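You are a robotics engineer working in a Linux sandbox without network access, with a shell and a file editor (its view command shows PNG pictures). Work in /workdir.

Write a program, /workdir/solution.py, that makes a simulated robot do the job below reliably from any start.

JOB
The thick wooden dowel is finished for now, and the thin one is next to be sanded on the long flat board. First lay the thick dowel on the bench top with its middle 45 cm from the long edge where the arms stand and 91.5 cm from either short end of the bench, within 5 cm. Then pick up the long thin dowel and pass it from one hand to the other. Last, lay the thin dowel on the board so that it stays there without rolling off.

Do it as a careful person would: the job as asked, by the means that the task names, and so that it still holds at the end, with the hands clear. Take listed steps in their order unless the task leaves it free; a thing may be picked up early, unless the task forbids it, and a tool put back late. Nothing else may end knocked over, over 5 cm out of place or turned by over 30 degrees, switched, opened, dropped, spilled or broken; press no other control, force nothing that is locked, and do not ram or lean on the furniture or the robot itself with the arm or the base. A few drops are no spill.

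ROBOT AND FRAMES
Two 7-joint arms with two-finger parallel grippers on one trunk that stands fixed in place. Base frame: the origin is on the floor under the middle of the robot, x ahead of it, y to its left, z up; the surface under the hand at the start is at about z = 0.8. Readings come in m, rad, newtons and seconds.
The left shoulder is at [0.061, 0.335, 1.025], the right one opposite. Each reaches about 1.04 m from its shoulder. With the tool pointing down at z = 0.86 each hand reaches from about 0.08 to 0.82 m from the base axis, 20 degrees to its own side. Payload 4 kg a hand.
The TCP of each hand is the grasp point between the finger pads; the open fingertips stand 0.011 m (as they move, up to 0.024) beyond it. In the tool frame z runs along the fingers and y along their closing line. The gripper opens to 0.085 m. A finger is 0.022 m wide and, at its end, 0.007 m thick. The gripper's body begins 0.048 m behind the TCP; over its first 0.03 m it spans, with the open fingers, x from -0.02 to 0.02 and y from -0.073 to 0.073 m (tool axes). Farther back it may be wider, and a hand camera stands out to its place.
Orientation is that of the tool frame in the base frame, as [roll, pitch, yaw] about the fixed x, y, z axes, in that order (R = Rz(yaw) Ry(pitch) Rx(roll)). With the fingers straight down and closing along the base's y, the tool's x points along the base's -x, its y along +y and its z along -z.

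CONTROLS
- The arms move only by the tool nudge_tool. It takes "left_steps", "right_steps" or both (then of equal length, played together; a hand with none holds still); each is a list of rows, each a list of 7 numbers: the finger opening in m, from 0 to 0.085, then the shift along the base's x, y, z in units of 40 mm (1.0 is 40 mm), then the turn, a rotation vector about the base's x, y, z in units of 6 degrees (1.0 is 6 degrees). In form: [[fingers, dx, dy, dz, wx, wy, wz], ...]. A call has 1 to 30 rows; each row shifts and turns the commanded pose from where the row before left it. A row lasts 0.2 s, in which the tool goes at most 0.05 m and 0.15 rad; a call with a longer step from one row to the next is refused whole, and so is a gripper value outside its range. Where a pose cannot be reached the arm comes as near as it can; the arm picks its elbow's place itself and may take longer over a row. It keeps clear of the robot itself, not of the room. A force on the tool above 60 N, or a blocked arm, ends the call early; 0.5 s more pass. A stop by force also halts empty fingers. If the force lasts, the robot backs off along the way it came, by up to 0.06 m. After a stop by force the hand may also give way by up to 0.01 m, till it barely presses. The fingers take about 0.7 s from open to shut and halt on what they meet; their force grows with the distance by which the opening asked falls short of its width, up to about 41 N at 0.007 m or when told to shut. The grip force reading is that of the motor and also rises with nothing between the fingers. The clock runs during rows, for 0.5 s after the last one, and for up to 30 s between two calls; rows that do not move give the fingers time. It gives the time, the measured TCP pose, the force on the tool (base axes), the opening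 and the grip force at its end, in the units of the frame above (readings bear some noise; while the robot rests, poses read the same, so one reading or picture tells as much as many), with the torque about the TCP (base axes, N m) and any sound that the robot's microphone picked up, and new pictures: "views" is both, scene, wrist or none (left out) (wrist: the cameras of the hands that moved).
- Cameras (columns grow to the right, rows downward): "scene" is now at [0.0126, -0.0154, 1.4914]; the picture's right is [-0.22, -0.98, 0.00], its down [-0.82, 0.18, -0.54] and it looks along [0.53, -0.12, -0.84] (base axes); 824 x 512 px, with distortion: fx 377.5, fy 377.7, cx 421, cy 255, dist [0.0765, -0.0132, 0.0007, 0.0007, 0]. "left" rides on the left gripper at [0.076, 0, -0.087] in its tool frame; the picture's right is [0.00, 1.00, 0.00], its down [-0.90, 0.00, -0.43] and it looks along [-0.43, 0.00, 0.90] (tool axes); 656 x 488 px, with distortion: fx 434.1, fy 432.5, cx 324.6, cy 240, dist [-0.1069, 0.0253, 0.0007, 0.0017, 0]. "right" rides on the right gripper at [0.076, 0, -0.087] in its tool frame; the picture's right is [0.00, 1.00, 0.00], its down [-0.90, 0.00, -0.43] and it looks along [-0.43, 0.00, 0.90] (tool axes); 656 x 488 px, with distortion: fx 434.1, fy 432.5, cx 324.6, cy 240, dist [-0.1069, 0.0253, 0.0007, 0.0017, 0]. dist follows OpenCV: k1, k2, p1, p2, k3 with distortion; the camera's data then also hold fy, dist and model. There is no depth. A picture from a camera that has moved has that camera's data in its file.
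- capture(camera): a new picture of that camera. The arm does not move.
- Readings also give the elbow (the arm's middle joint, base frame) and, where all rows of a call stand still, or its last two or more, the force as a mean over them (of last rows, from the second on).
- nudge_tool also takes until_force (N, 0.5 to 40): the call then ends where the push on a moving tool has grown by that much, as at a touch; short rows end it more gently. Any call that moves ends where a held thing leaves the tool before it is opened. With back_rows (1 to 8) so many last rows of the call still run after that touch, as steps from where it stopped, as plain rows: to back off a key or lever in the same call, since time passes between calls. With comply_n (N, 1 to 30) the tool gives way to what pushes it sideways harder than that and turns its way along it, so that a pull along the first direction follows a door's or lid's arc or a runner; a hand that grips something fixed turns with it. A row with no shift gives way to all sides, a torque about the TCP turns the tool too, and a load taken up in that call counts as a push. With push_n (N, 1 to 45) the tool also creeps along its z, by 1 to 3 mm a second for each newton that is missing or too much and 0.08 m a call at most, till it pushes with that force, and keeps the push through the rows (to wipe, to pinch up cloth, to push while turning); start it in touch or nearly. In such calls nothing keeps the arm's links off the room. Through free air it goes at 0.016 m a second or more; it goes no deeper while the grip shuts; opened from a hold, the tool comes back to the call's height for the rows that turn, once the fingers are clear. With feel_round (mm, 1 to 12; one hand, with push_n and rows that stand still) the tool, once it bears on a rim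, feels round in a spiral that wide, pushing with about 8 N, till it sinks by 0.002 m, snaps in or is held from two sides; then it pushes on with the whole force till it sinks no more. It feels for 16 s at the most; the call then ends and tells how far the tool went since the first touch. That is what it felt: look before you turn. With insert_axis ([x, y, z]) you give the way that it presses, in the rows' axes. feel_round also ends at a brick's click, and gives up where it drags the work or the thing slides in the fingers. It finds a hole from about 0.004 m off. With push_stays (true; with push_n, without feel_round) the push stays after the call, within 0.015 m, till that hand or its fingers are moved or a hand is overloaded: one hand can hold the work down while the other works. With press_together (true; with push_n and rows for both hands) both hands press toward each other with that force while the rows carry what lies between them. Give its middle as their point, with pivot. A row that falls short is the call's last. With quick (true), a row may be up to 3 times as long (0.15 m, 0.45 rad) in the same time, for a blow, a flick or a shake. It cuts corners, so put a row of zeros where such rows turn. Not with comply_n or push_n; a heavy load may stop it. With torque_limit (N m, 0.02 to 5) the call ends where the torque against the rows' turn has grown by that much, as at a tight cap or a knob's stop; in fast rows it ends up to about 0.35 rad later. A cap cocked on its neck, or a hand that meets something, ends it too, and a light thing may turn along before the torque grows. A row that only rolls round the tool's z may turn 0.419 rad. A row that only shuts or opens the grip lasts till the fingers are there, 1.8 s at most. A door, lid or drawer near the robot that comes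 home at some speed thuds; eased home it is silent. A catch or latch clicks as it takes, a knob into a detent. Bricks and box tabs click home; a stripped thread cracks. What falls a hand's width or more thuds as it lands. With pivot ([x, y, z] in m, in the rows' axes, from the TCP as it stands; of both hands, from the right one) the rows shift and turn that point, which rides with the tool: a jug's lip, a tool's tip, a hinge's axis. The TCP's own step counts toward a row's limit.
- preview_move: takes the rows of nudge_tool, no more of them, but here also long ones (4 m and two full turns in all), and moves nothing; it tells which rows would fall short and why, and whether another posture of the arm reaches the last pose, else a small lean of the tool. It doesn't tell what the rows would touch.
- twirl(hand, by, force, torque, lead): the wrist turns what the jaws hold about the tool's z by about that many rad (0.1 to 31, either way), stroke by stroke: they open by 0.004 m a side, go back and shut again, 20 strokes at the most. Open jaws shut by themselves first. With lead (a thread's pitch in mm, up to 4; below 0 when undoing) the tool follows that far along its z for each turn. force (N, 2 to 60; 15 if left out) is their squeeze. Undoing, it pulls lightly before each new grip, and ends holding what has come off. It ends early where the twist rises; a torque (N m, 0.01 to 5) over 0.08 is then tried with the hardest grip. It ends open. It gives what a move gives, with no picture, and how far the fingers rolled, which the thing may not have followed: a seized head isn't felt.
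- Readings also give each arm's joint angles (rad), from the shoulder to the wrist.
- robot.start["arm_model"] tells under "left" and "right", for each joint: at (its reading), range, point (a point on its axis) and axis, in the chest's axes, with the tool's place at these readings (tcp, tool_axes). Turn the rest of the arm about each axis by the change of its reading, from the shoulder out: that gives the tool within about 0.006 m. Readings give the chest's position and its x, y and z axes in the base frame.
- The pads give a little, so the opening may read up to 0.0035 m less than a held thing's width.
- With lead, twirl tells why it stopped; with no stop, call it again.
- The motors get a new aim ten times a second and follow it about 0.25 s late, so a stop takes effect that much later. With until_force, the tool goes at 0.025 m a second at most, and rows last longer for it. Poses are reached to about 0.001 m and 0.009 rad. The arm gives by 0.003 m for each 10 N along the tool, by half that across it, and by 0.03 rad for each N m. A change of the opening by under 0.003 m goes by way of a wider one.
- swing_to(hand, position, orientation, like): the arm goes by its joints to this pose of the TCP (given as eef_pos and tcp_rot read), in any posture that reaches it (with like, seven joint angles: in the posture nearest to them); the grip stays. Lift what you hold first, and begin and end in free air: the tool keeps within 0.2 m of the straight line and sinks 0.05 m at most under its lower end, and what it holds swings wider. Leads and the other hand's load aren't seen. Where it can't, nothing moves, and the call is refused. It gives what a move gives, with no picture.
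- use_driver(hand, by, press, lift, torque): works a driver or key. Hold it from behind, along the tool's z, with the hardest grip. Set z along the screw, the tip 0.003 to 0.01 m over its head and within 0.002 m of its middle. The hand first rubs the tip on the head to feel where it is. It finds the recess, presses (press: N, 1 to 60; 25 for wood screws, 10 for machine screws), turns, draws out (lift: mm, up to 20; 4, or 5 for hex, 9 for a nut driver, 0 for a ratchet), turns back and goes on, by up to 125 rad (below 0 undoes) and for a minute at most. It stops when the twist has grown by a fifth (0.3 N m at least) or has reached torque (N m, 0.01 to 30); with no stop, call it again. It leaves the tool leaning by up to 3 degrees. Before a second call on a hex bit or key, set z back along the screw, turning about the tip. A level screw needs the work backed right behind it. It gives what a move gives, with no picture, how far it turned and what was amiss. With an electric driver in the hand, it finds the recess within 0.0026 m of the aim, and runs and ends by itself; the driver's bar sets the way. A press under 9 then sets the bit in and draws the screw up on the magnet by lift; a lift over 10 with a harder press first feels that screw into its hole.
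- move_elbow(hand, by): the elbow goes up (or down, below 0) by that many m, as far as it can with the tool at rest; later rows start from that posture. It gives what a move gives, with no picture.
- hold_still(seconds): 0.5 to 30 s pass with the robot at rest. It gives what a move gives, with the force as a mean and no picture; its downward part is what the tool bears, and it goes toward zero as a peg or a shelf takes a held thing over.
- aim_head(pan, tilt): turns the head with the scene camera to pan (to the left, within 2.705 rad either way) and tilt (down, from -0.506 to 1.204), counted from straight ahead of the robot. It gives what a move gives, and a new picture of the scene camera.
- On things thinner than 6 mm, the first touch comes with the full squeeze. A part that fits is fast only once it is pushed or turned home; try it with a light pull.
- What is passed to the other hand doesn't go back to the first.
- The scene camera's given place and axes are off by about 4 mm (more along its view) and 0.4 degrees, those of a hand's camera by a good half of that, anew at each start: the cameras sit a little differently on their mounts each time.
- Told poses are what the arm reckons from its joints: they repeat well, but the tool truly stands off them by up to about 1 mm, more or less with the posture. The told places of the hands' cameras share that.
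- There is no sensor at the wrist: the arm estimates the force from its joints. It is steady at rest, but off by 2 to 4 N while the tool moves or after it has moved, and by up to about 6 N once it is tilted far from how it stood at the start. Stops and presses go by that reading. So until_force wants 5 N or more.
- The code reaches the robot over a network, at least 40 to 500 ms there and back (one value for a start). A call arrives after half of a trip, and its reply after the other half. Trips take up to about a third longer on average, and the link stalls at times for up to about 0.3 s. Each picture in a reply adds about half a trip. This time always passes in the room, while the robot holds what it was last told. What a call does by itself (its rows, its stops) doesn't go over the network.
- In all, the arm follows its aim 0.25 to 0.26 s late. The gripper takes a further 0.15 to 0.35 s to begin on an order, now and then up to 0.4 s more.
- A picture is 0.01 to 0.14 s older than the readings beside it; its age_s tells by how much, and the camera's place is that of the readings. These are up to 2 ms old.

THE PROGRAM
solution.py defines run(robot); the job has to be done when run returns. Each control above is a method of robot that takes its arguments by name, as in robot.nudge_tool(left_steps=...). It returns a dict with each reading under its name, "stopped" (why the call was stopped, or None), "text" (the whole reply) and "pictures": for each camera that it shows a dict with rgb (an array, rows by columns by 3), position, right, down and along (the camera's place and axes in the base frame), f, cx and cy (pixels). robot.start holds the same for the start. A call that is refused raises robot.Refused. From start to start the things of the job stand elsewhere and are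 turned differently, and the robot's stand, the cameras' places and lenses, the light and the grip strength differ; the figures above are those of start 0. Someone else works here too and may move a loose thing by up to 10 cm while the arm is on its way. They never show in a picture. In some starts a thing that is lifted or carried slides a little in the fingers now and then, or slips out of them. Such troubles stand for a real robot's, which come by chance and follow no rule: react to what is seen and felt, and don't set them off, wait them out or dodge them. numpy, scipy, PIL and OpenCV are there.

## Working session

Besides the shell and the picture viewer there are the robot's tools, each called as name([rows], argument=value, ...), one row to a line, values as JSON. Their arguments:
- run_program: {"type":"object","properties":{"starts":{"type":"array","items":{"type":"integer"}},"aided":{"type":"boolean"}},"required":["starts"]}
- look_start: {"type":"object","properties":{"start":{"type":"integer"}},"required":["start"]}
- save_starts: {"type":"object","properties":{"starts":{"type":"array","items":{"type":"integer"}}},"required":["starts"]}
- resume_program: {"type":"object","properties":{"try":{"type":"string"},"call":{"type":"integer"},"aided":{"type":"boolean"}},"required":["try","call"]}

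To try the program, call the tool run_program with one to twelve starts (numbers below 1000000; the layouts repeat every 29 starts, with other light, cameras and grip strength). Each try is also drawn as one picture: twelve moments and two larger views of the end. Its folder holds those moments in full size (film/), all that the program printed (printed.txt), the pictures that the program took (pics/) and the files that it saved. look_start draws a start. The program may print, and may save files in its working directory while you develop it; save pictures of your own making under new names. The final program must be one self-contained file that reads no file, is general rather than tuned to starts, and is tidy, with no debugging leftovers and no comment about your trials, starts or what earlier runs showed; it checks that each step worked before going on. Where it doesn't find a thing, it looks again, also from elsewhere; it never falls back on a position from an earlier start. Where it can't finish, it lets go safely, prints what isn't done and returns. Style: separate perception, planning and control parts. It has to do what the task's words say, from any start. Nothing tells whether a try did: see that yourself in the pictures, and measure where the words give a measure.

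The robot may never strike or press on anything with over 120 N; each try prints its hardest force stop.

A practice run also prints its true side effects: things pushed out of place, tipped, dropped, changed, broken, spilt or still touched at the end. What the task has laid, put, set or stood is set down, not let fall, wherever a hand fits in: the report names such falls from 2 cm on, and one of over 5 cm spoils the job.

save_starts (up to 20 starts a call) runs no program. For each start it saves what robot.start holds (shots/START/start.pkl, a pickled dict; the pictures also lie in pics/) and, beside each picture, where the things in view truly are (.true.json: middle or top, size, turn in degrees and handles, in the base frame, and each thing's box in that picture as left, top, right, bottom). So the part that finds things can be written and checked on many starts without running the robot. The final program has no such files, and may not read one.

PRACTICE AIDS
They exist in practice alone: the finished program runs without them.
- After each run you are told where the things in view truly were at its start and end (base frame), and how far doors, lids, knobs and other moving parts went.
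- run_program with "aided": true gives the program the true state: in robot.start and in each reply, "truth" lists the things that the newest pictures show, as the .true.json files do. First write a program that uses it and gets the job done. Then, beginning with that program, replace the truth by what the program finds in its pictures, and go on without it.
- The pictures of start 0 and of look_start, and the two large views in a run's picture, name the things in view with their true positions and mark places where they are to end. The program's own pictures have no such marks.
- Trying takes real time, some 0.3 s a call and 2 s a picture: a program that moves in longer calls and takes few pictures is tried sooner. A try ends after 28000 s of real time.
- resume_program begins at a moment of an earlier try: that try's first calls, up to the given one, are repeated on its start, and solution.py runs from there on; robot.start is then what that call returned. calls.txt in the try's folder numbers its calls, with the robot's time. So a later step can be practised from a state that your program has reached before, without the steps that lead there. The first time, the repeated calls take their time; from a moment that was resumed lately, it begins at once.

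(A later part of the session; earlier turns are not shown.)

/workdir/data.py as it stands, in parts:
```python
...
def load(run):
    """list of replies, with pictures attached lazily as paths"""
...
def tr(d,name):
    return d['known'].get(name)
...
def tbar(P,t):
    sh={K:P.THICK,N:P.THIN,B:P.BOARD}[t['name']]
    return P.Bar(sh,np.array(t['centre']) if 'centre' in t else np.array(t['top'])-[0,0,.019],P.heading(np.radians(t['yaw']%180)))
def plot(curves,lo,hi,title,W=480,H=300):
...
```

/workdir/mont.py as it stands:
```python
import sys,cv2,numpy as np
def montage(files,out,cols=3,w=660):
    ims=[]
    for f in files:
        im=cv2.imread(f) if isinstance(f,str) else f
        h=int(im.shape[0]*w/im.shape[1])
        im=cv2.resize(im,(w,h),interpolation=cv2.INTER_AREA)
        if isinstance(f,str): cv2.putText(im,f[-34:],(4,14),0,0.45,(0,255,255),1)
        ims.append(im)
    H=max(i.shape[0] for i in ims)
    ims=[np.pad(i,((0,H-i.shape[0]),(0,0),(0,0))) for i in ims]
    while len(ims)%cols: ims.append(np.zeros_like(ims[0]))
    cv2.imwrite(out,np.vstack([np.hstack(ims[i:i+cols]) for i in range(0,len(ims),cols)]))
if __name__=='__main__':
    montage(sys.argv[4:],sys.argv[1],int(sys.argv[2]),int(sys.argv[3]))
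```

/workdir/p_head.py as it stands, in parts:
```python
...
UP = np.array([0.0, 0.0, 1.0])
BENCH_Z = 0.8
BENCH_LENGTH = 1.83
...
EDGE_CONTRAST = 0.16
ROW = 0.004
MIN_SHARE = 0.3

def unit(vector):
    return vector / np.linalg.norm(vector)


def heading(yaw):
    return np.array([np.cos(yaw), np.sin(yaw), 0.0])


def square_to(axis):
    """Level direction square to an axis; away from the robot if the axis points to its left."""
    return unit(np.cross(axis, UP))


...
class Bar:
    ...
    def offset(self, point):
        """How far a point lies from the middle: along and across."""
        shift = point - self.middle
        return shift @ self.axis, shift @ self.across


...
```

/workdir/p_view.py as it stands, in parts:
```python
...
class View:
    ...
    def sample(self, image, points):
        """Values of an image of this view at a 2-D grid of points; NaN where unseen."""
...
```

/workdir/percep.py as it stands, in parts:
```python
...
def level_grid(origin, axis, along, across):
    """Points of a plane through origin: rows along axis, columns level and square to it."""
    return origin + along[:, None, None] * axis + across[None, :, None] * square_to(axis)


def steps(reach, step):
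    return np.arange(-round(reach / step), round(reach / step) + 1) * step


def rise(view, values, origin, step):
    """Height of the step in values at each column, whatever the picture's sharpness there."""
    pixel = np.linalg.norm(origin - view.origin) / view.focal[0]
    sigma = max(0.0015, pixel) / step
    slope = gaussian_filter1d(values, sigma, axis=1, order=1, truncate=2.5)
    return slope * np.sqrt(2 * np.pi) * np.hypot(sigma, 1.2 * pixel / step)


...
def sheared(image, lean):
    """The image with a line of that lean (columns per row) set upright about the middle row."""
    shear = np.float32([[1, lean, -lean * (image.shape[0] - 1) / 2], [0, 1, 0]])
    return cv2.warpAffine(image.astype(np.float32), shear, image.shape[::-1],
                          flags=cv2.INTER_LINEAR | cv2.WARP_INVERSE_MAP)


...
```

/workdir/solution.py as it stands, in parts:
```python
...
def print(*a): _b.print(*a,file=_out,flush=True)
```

View /workdir/v/a.png

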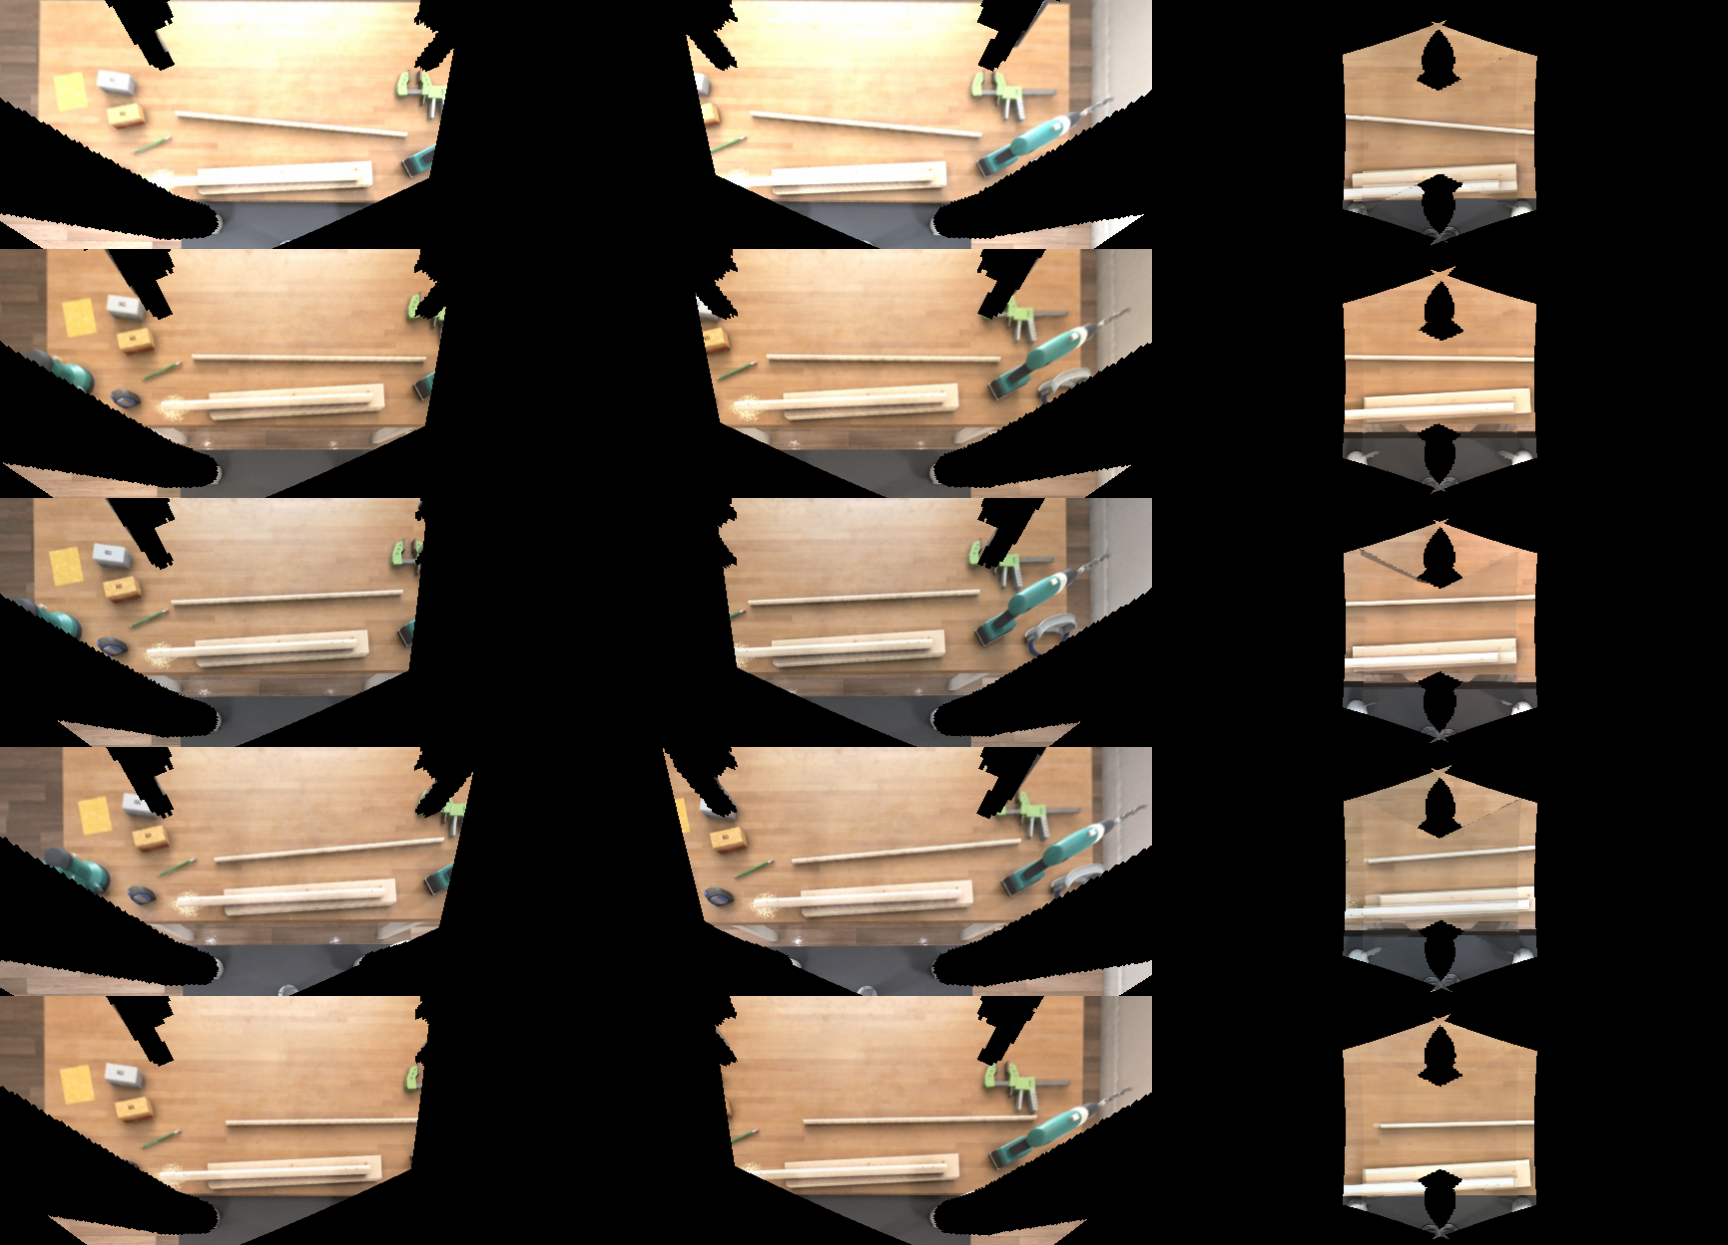

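```bash
cd /workdir && cat > p_bench.py <<'E'


@dataclass(frozen=True)
class Bench:
    """The bench top, by the middle and direction of the long edge at the robot."""
    edge: np.ndarray
    axis: np.ndarray

    def at(self, depth, along=0.0):
        return self.edge + depth * square_to(self.axis) + along * self.axis


def border_votes(views, origin, axis, along, across, slack):
    """Votes that the bench top begins at each grid point, and where the views could tell."""
    step = across[1] - across[0]
    votes = np.full((len(views), len(along), len(across)), np.nan)
    for vote, view in zip(votes, views):
        colour = view.sample(view.colour, level_grid(origin, axis, along, across))
        redder, bluer = (rise(view, colour[..., channel], origin, step) for channel in (0, 2))
        change = np.nan_to_num(np.maximum((redder - bluer) / 0.15, redder / 0.3))
        crest = np.where(change >= maximum_filter1d(change, 3, axis=1), np.clip(change, 0, 1), 0)
        seen = np.isfinite(redder)
        vote[seen] = maximum_filter1d(crest, 2 * round(slack / step) + 1, axis=1)[seen]
    return np.nansum(votes, 0), np.isfinite(votes).sum(0)


def line_share(votes, seen, lean=0.0):
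    """Mean vote along each line of a lean; a line that is hardly seen gets little."""
    return sheared(votes, lean).sum(0) / np.maximum(sheared(seen, lean).sum(0), 25)


def find_near_edge(views, inside):
    """A point on the bench's near edge and its direction, given a point on the bench; or None.

    Edges on the floor do not line up between the head's and the hands' cameras."""
    origin, axis = np.array([inside[0] - 0.25, 0.0, BENCH_Z]), heading(np.pi / 2)
    along, across = steps(0.6, 0.006), steps(0.4, 0.002)
    kinds = [border_votes([view for view in views if (view.camera == "scene") == scene],
                          origin, axis, along, across, slack)
             for scene, slack in ((True, 0.022), (False, 0.004))]
    leans = steps(0.25, 0.005)
    score = np.array([uniform_filter1d(line_share(*kinds[0], lean * 3) * line_share(*kinds[1], lean * 3), 5)
                      for lean in leans])
    score[across + leans[:, None] * inside[1] > 0.25 - 0.02] = 0
    if score.max() < 0.2:
        return None
    innermost = np.flatnonzero(score.max(0) > 0.6 * score.max())[-1]
    score[:, :max(innermost - 6, 0)] = 0
    turn, column = np.unravel_index(np.argmax(score), score.shape)
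    return origin + across[column] * square_to(axis), unit(axis + leans[turn] * square_to(axis))


def find_bench(views, inside):
    """The bench from its near edge and both short ends; or None."""
    near = find_near_edge(views, inside)
    if near is None:
        return None
    point, axis = near
    depth, across = steps(0.35, 0.006), steps(0.35, 0.003)
    shares = []
    for side in (1, -1):
        end = point + 0.4 * square_to(axis) + side * BENCH_LENGTH / 2 * axis
        votes = border_votes(views, end, side * square_to(axis), depth, across, 0.012)
        shares.append(uniform_filter1d(line_share(*votes), 7)[::-side])
    left, right = np.meshgrid(across, across, indexing="ij")
    score = np.where(np.abs(left - right) < 0.045, np.minimum.outer(*shares) + np.add.outer(*shares), 0)
    best = np.unravel_index(np.argmax(score), score.shape)
    if min(shares[0][best[0]], shares[1][best[1]]) < 0.35:
        return None
    return Bench(point + (left[best] + right[best]) / 2 * axis, axis)


def find_clutter(views, bench, board):
    """Points of the bench top around the board's line that no view shows as wood."""
    grid = level_grid(board.middle * [1, 1, 0] + BENCH_Z * UP, board.axis, steps(0.75, 0.005), steps(0.15, 0.005))
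    wood, seen = np.zeros(grid.shape[:2], bool), np.zeros(grid.shape[:2], bool)
    for view in views:
        colour = view.sample(view.colour, grid)
        if np.isfinite(colour).any():
            red, green, _ = np.moveaxis(colour - np.nanmedian(colour, (0, 1)), -1, 0)
            wood |= (red > -0.65) & (red - green > -0.4)
            seen |= np.isfinite(red)
    on_bench = (grid - bench.edge) @ square_to(bench.axis) > 0.015
    blocked = cv2.morphologyEx((seen & ~wood & on_bench).astype(np.uint8), cv2.MORPH_OPEN, np.ones((3, 3)))
    return grid[blocked > 0]
E
cat p_head.py p_view.py p_find.py p_bench.py > percep.py
cat > ev3.py <<'E'
import percep as P, numpy as np, glob, time,sys
from data import *
for run in sorted(glob.glob('runs/00[45]_*')):
    L=load(run)
    ds=[d for d in L if d['tag']=='survey' and d['cams']]
    V=[view(P,L,d,c) for d in ds for c in d['cams']]
    bd=tbar(P,tr(ds[-1],B)); t0=time.time()
    b=P.find_bench(V,bd.middle)
    goal=np.array(tr(ds[-1],'bench top')['top'])+[.16,0,0]
    if b is None: print(run,None); continue
    cl=P.find_clutter(V,b,bd); a,c=bd.offset(cl)
    m=np.abs(c)<.03
    print(run,goal,((b.at(.45)-goal)*1000).round(),np.degrees(np.arctan2(b.axis[1],b.axis[0])).round(1),len(cl),a[m&(a<0)].max(initial=-9).round(3),a[m&(a>0)].min(initial=9).round(3),f'{time.time()-t0:.1f}')
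E
python ev3.py
```

```text
runs/004_start0 [0.65  0.045 0.8  ] [ 20. -10.   0.] 93.7 816 -0.49 0.63 0.4
runs/004_start3 [0.6   0.095 0.8  ] [ 17. -11.   0.] 93.4 692 -0.495 9.0 0.4
runs/005_start1 [0.7   0.045 0.8  ] [23.  1.  0.] 94.3 702 -0.495 0.63 0.4
runs/005_start12 [0.6   0.045 0.8  ] [57.  1.  0.] 92.6 754 -0.5 9.0 0.4
runs/005_start13 [ 0.65  -0.005  0.8  ] [19. -7.  0.] 93.4 763 -0.495 9.0 0.4
runs/005_start2 [ 0.6   -0.005  0.8  ] [59.  6.  0.] 91.1 803 -0.495 0.635 0.4
runs/005_start25 [ 0.7   -0.005  0.8  ] [36. -8.  0.] 92.6 718 -0.5 9.0 0.4
runs/005_start26 [ 0.7   -0.005  0.8  ] [29.  1.  0.] 94.6 678 -0.495 0.635 0.4
runs/005_start4 [0.65  0.045 0.8  ] [17.  7.  0.] 93.7 759 -0.485 0.655 0.4
runs/005_start5 [0.65  0.045 0.8  ] [18.  8.  0.] 93.7 752 -0.495 9.0 0.4
runs/005_start6 [0.7   0.095 0.8  ] [30.  8.  0.] 92.0 668 -0.49 0.64 0.4
runs/005_start7 [0.6   0.095 0.8  ] [-24. 317.   0.] 104.0 193 -9.0 0.64 0.2
runs/005_start8 [ 0.7   -0.005  0.8  ] [ 51. -13.   0.] 85.4 666 -0.495 9.0 0.3
runs/005_start9 [0.7   0.045 0.8  ] [23.  6.  0.] 94.0 698 -0.485 0.63 0.2
```

```bash
cd /workdir && cat > dbg.py <<'E'
import percep as P, numpy as np, sys,cv2
from data import *
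from mont import montage
ims=[]
for run in sys.argv[1:]:
    L=load(run); ds=[d for d in L if d['tag']=='survey' and d['cams']]
    V=[view(P,L,d,c) for d in ds for c in d['cams']]
    x0=tr(ds[-1],'bench top')['top'][0]-.29
    al=P.steps(.6,.006); ac=P.steps(.15,.002)
    g=P.level_grid(np.array([x0,0,.8]),P.heading(np.pi/2),al,ac)
    C=[v.sample(v.colour,g) for v in V]
    ims.append(plot([np.nanmedian(c[...,0]-c[...,2],0) for c in C],-.2,1.1,run+' warm'))
    ims.append(plot([np.nanmedian(c[...,0],0) for c in C],3.5,5.7,run+' R'))
montage(ims,'v/a.png',4,480)
E
python dbg.py runs/004_start3 runs/004_start0 runs/005_start1 runs/005_start6 runs/005_start8 runs/005_start12 runs/005_start25 runs/005_start13 2>/dev/null
```

```text
(no output)
```

View /workdir/v/a.png

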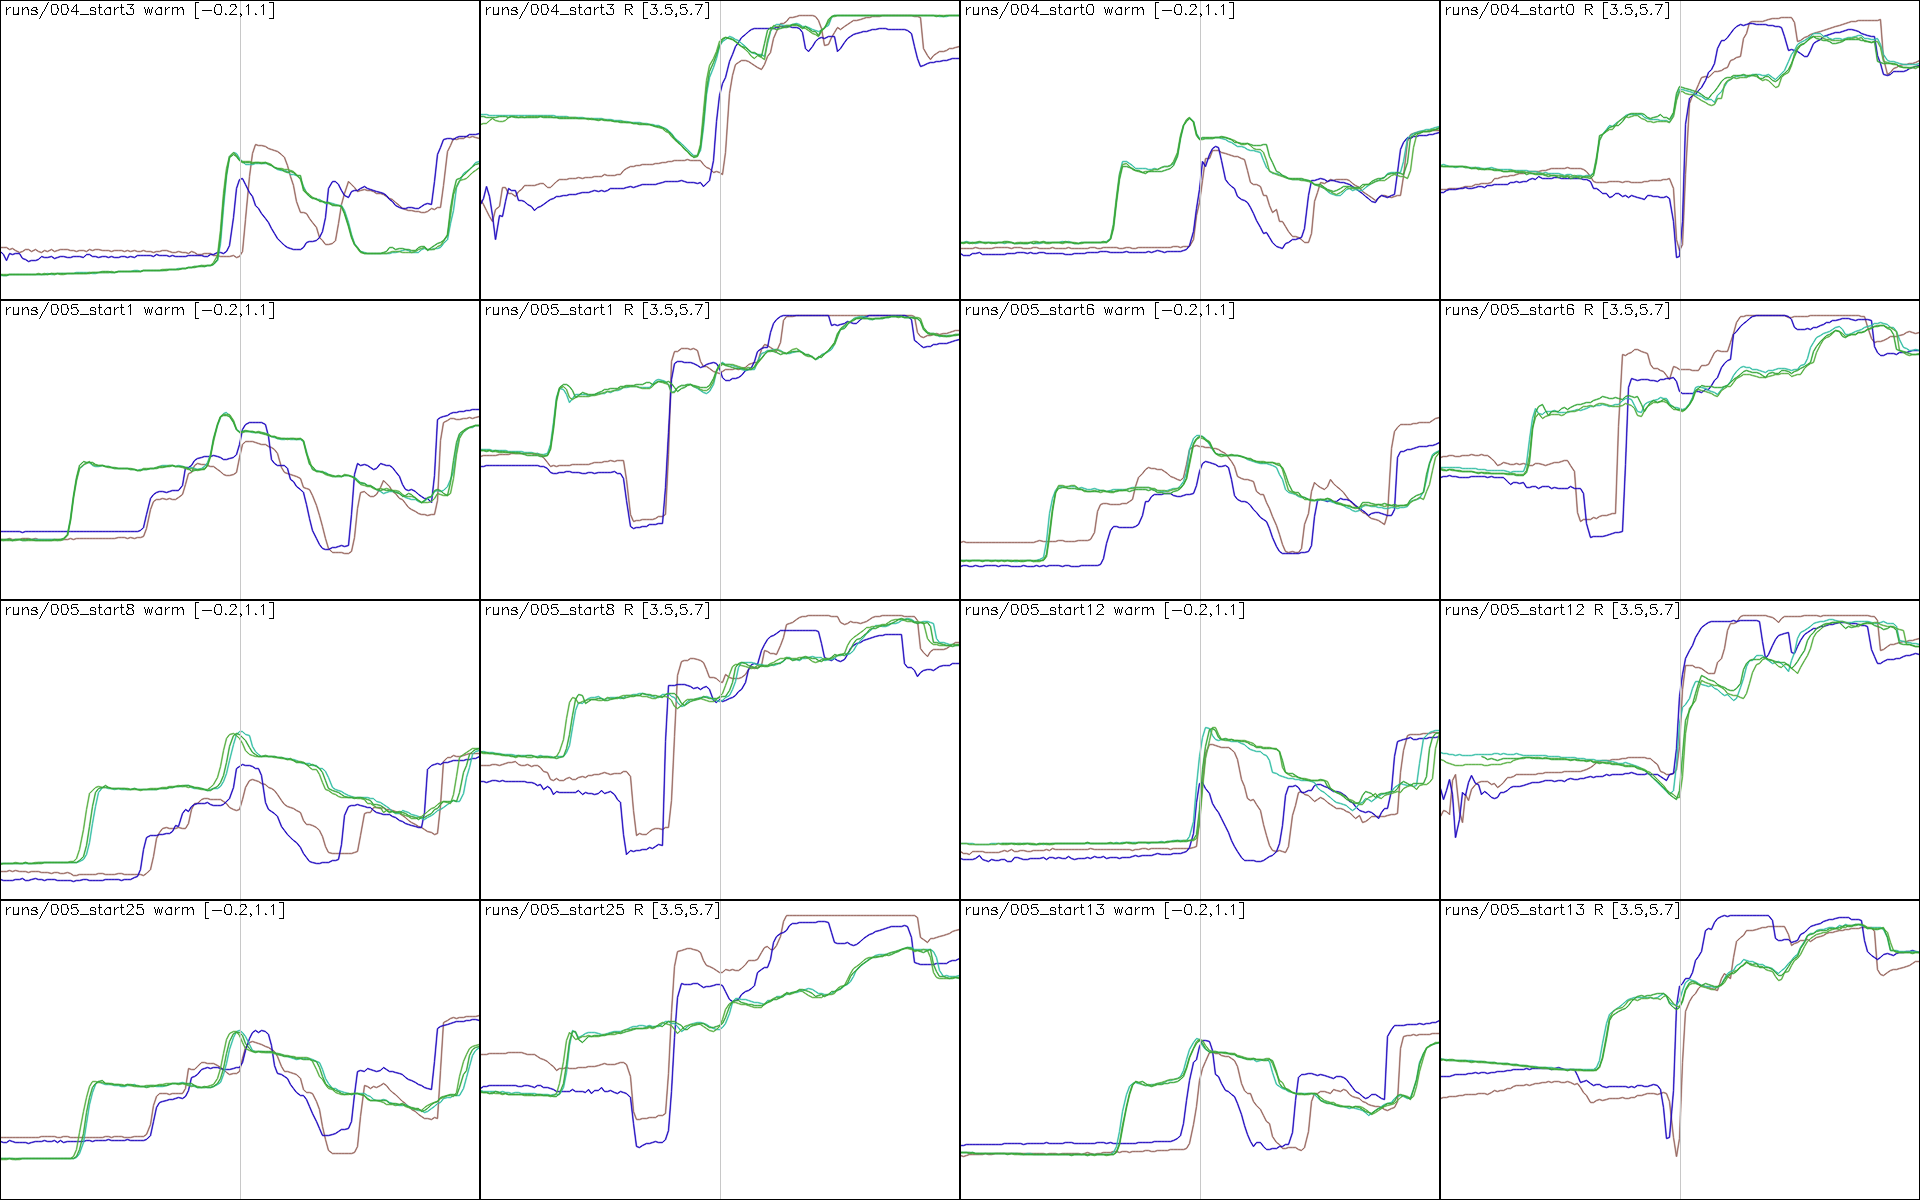

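```bash
cd /workdir && python - <<'E'
s=open('p_bench.py').read()
s=s.replace('''def border_votes(views, origin, axis, along, across, slack):
    """Votes that the bench top begins at each grid point, and where the views could tell."""''','''def border_votes(views, origin, axis, along, across, slack, mix):
    """Votes that a mix of the colours steps up at each grid point, and how many views could tell."""''')
s=s.replace('''        redder, bluer = (rise(view, colour[..., channel], origin, step) for channel in (0, 2))
        change = np.nan_to_num(np.maximum((redder - bluer) / 0.15, redder / 0.3))
        crest = np.where(change >= maximum_filter1d(change, 3, axis=1), np.clip(change, 0, 1), 0)
        seen = np.isfinite(redder)
''','''        change = rise(view, colour @ mix, origin, step)
        seen, change = np.isfinite(change), np.nan_to_num(change)
        crest = np.where(change >= maximum_filter1d(change, 3, axis=1), np.clip(change, 0, 1), 0)
''')
s=s.replace("origin, axis, along, across, slack)\n             for","origin, axis, along, across, slack, WARMER)\n             for")
s=s.replace("depth, across, 0.012)","depth, across, 0.012, REDDER)")
open('p_bench.py','w').write(s)
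s=open('p_head.py').read()
s=s.replace("ROW = 0.004\n","WARMER = np.array([1.0, 0.0, -1.0]) / 0.15\nREDDER = np.array([1.0, 0.0, -0.4]) / 0.25\nROW = 0.004\n")
open('p_head.py','w').write(s)
E
cat p_head.py p_view.py p_find.py p_bench.py > percep.py; python ev3.py
```

```text
runs/004_start0 [0.65  0.045 0.8  ] [-1. -5.  0.] 90.0 816 -0.49 0.63 0.3
runs/004_start3 [0.6   0.095 0.8  ] [-2. -7.  0.] 90.9 692 -0.495 9.0 0.3
runs/005_start1 [0.7   0.045 0.8  ] [-1.  4.  0.] 90.0 737 -0.495 0.63 0.3
runs/005_start12 [0.6   0.045 0.8  ] [-1.  4.  0.] 90.3 754 -0.5 9.0 0.3
runs/005_start13 [ 0.65  -0.005  0.8  ] [-3. -0.  0.] 90.3 763 -0.495 9.0 0.3
runs/005_start2 [ 0.6   -0.005  0.8  ] [1. 7. 0.] 89.7 803 -0.495 0.635 0.3
runs/005_start25 [ 0.7   -0.005  0.8  ] [ 3. -7.  0.] 90.0 725 -0.5 9.0 0.3
runs/005_start26 [ 0.7   -0.005  0.8  ] [1. 6. 0.] 90.0 705 -0.495 0.635 0.3
runs/005_start4 [0.65  0.045 0.8  ] [-1. 13.  0.] 90.0 759 -0.485 0.655 0.2
runs/005_start5 [0.65  0.045 0.8  ] [-3. 13.  0.] 90.0 752 -0.495 9.0 0.3
runs/005_start6 [0.7   0.095 0.8  ] [-4.  9.  0.] 89.7 680 -0.49 0.64 0.3
runs/005_start7 None
runs/005_start8 [ 0.7   -0.005  0.8  ] [-1. -3.  0.] 90.3 716 -0.495 9.0 0.3
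runs/005_start9 [0.7   0.045 0.8  ] [-1.  9.  0.] 90.0 727 -0.485 0.63 0.3
```

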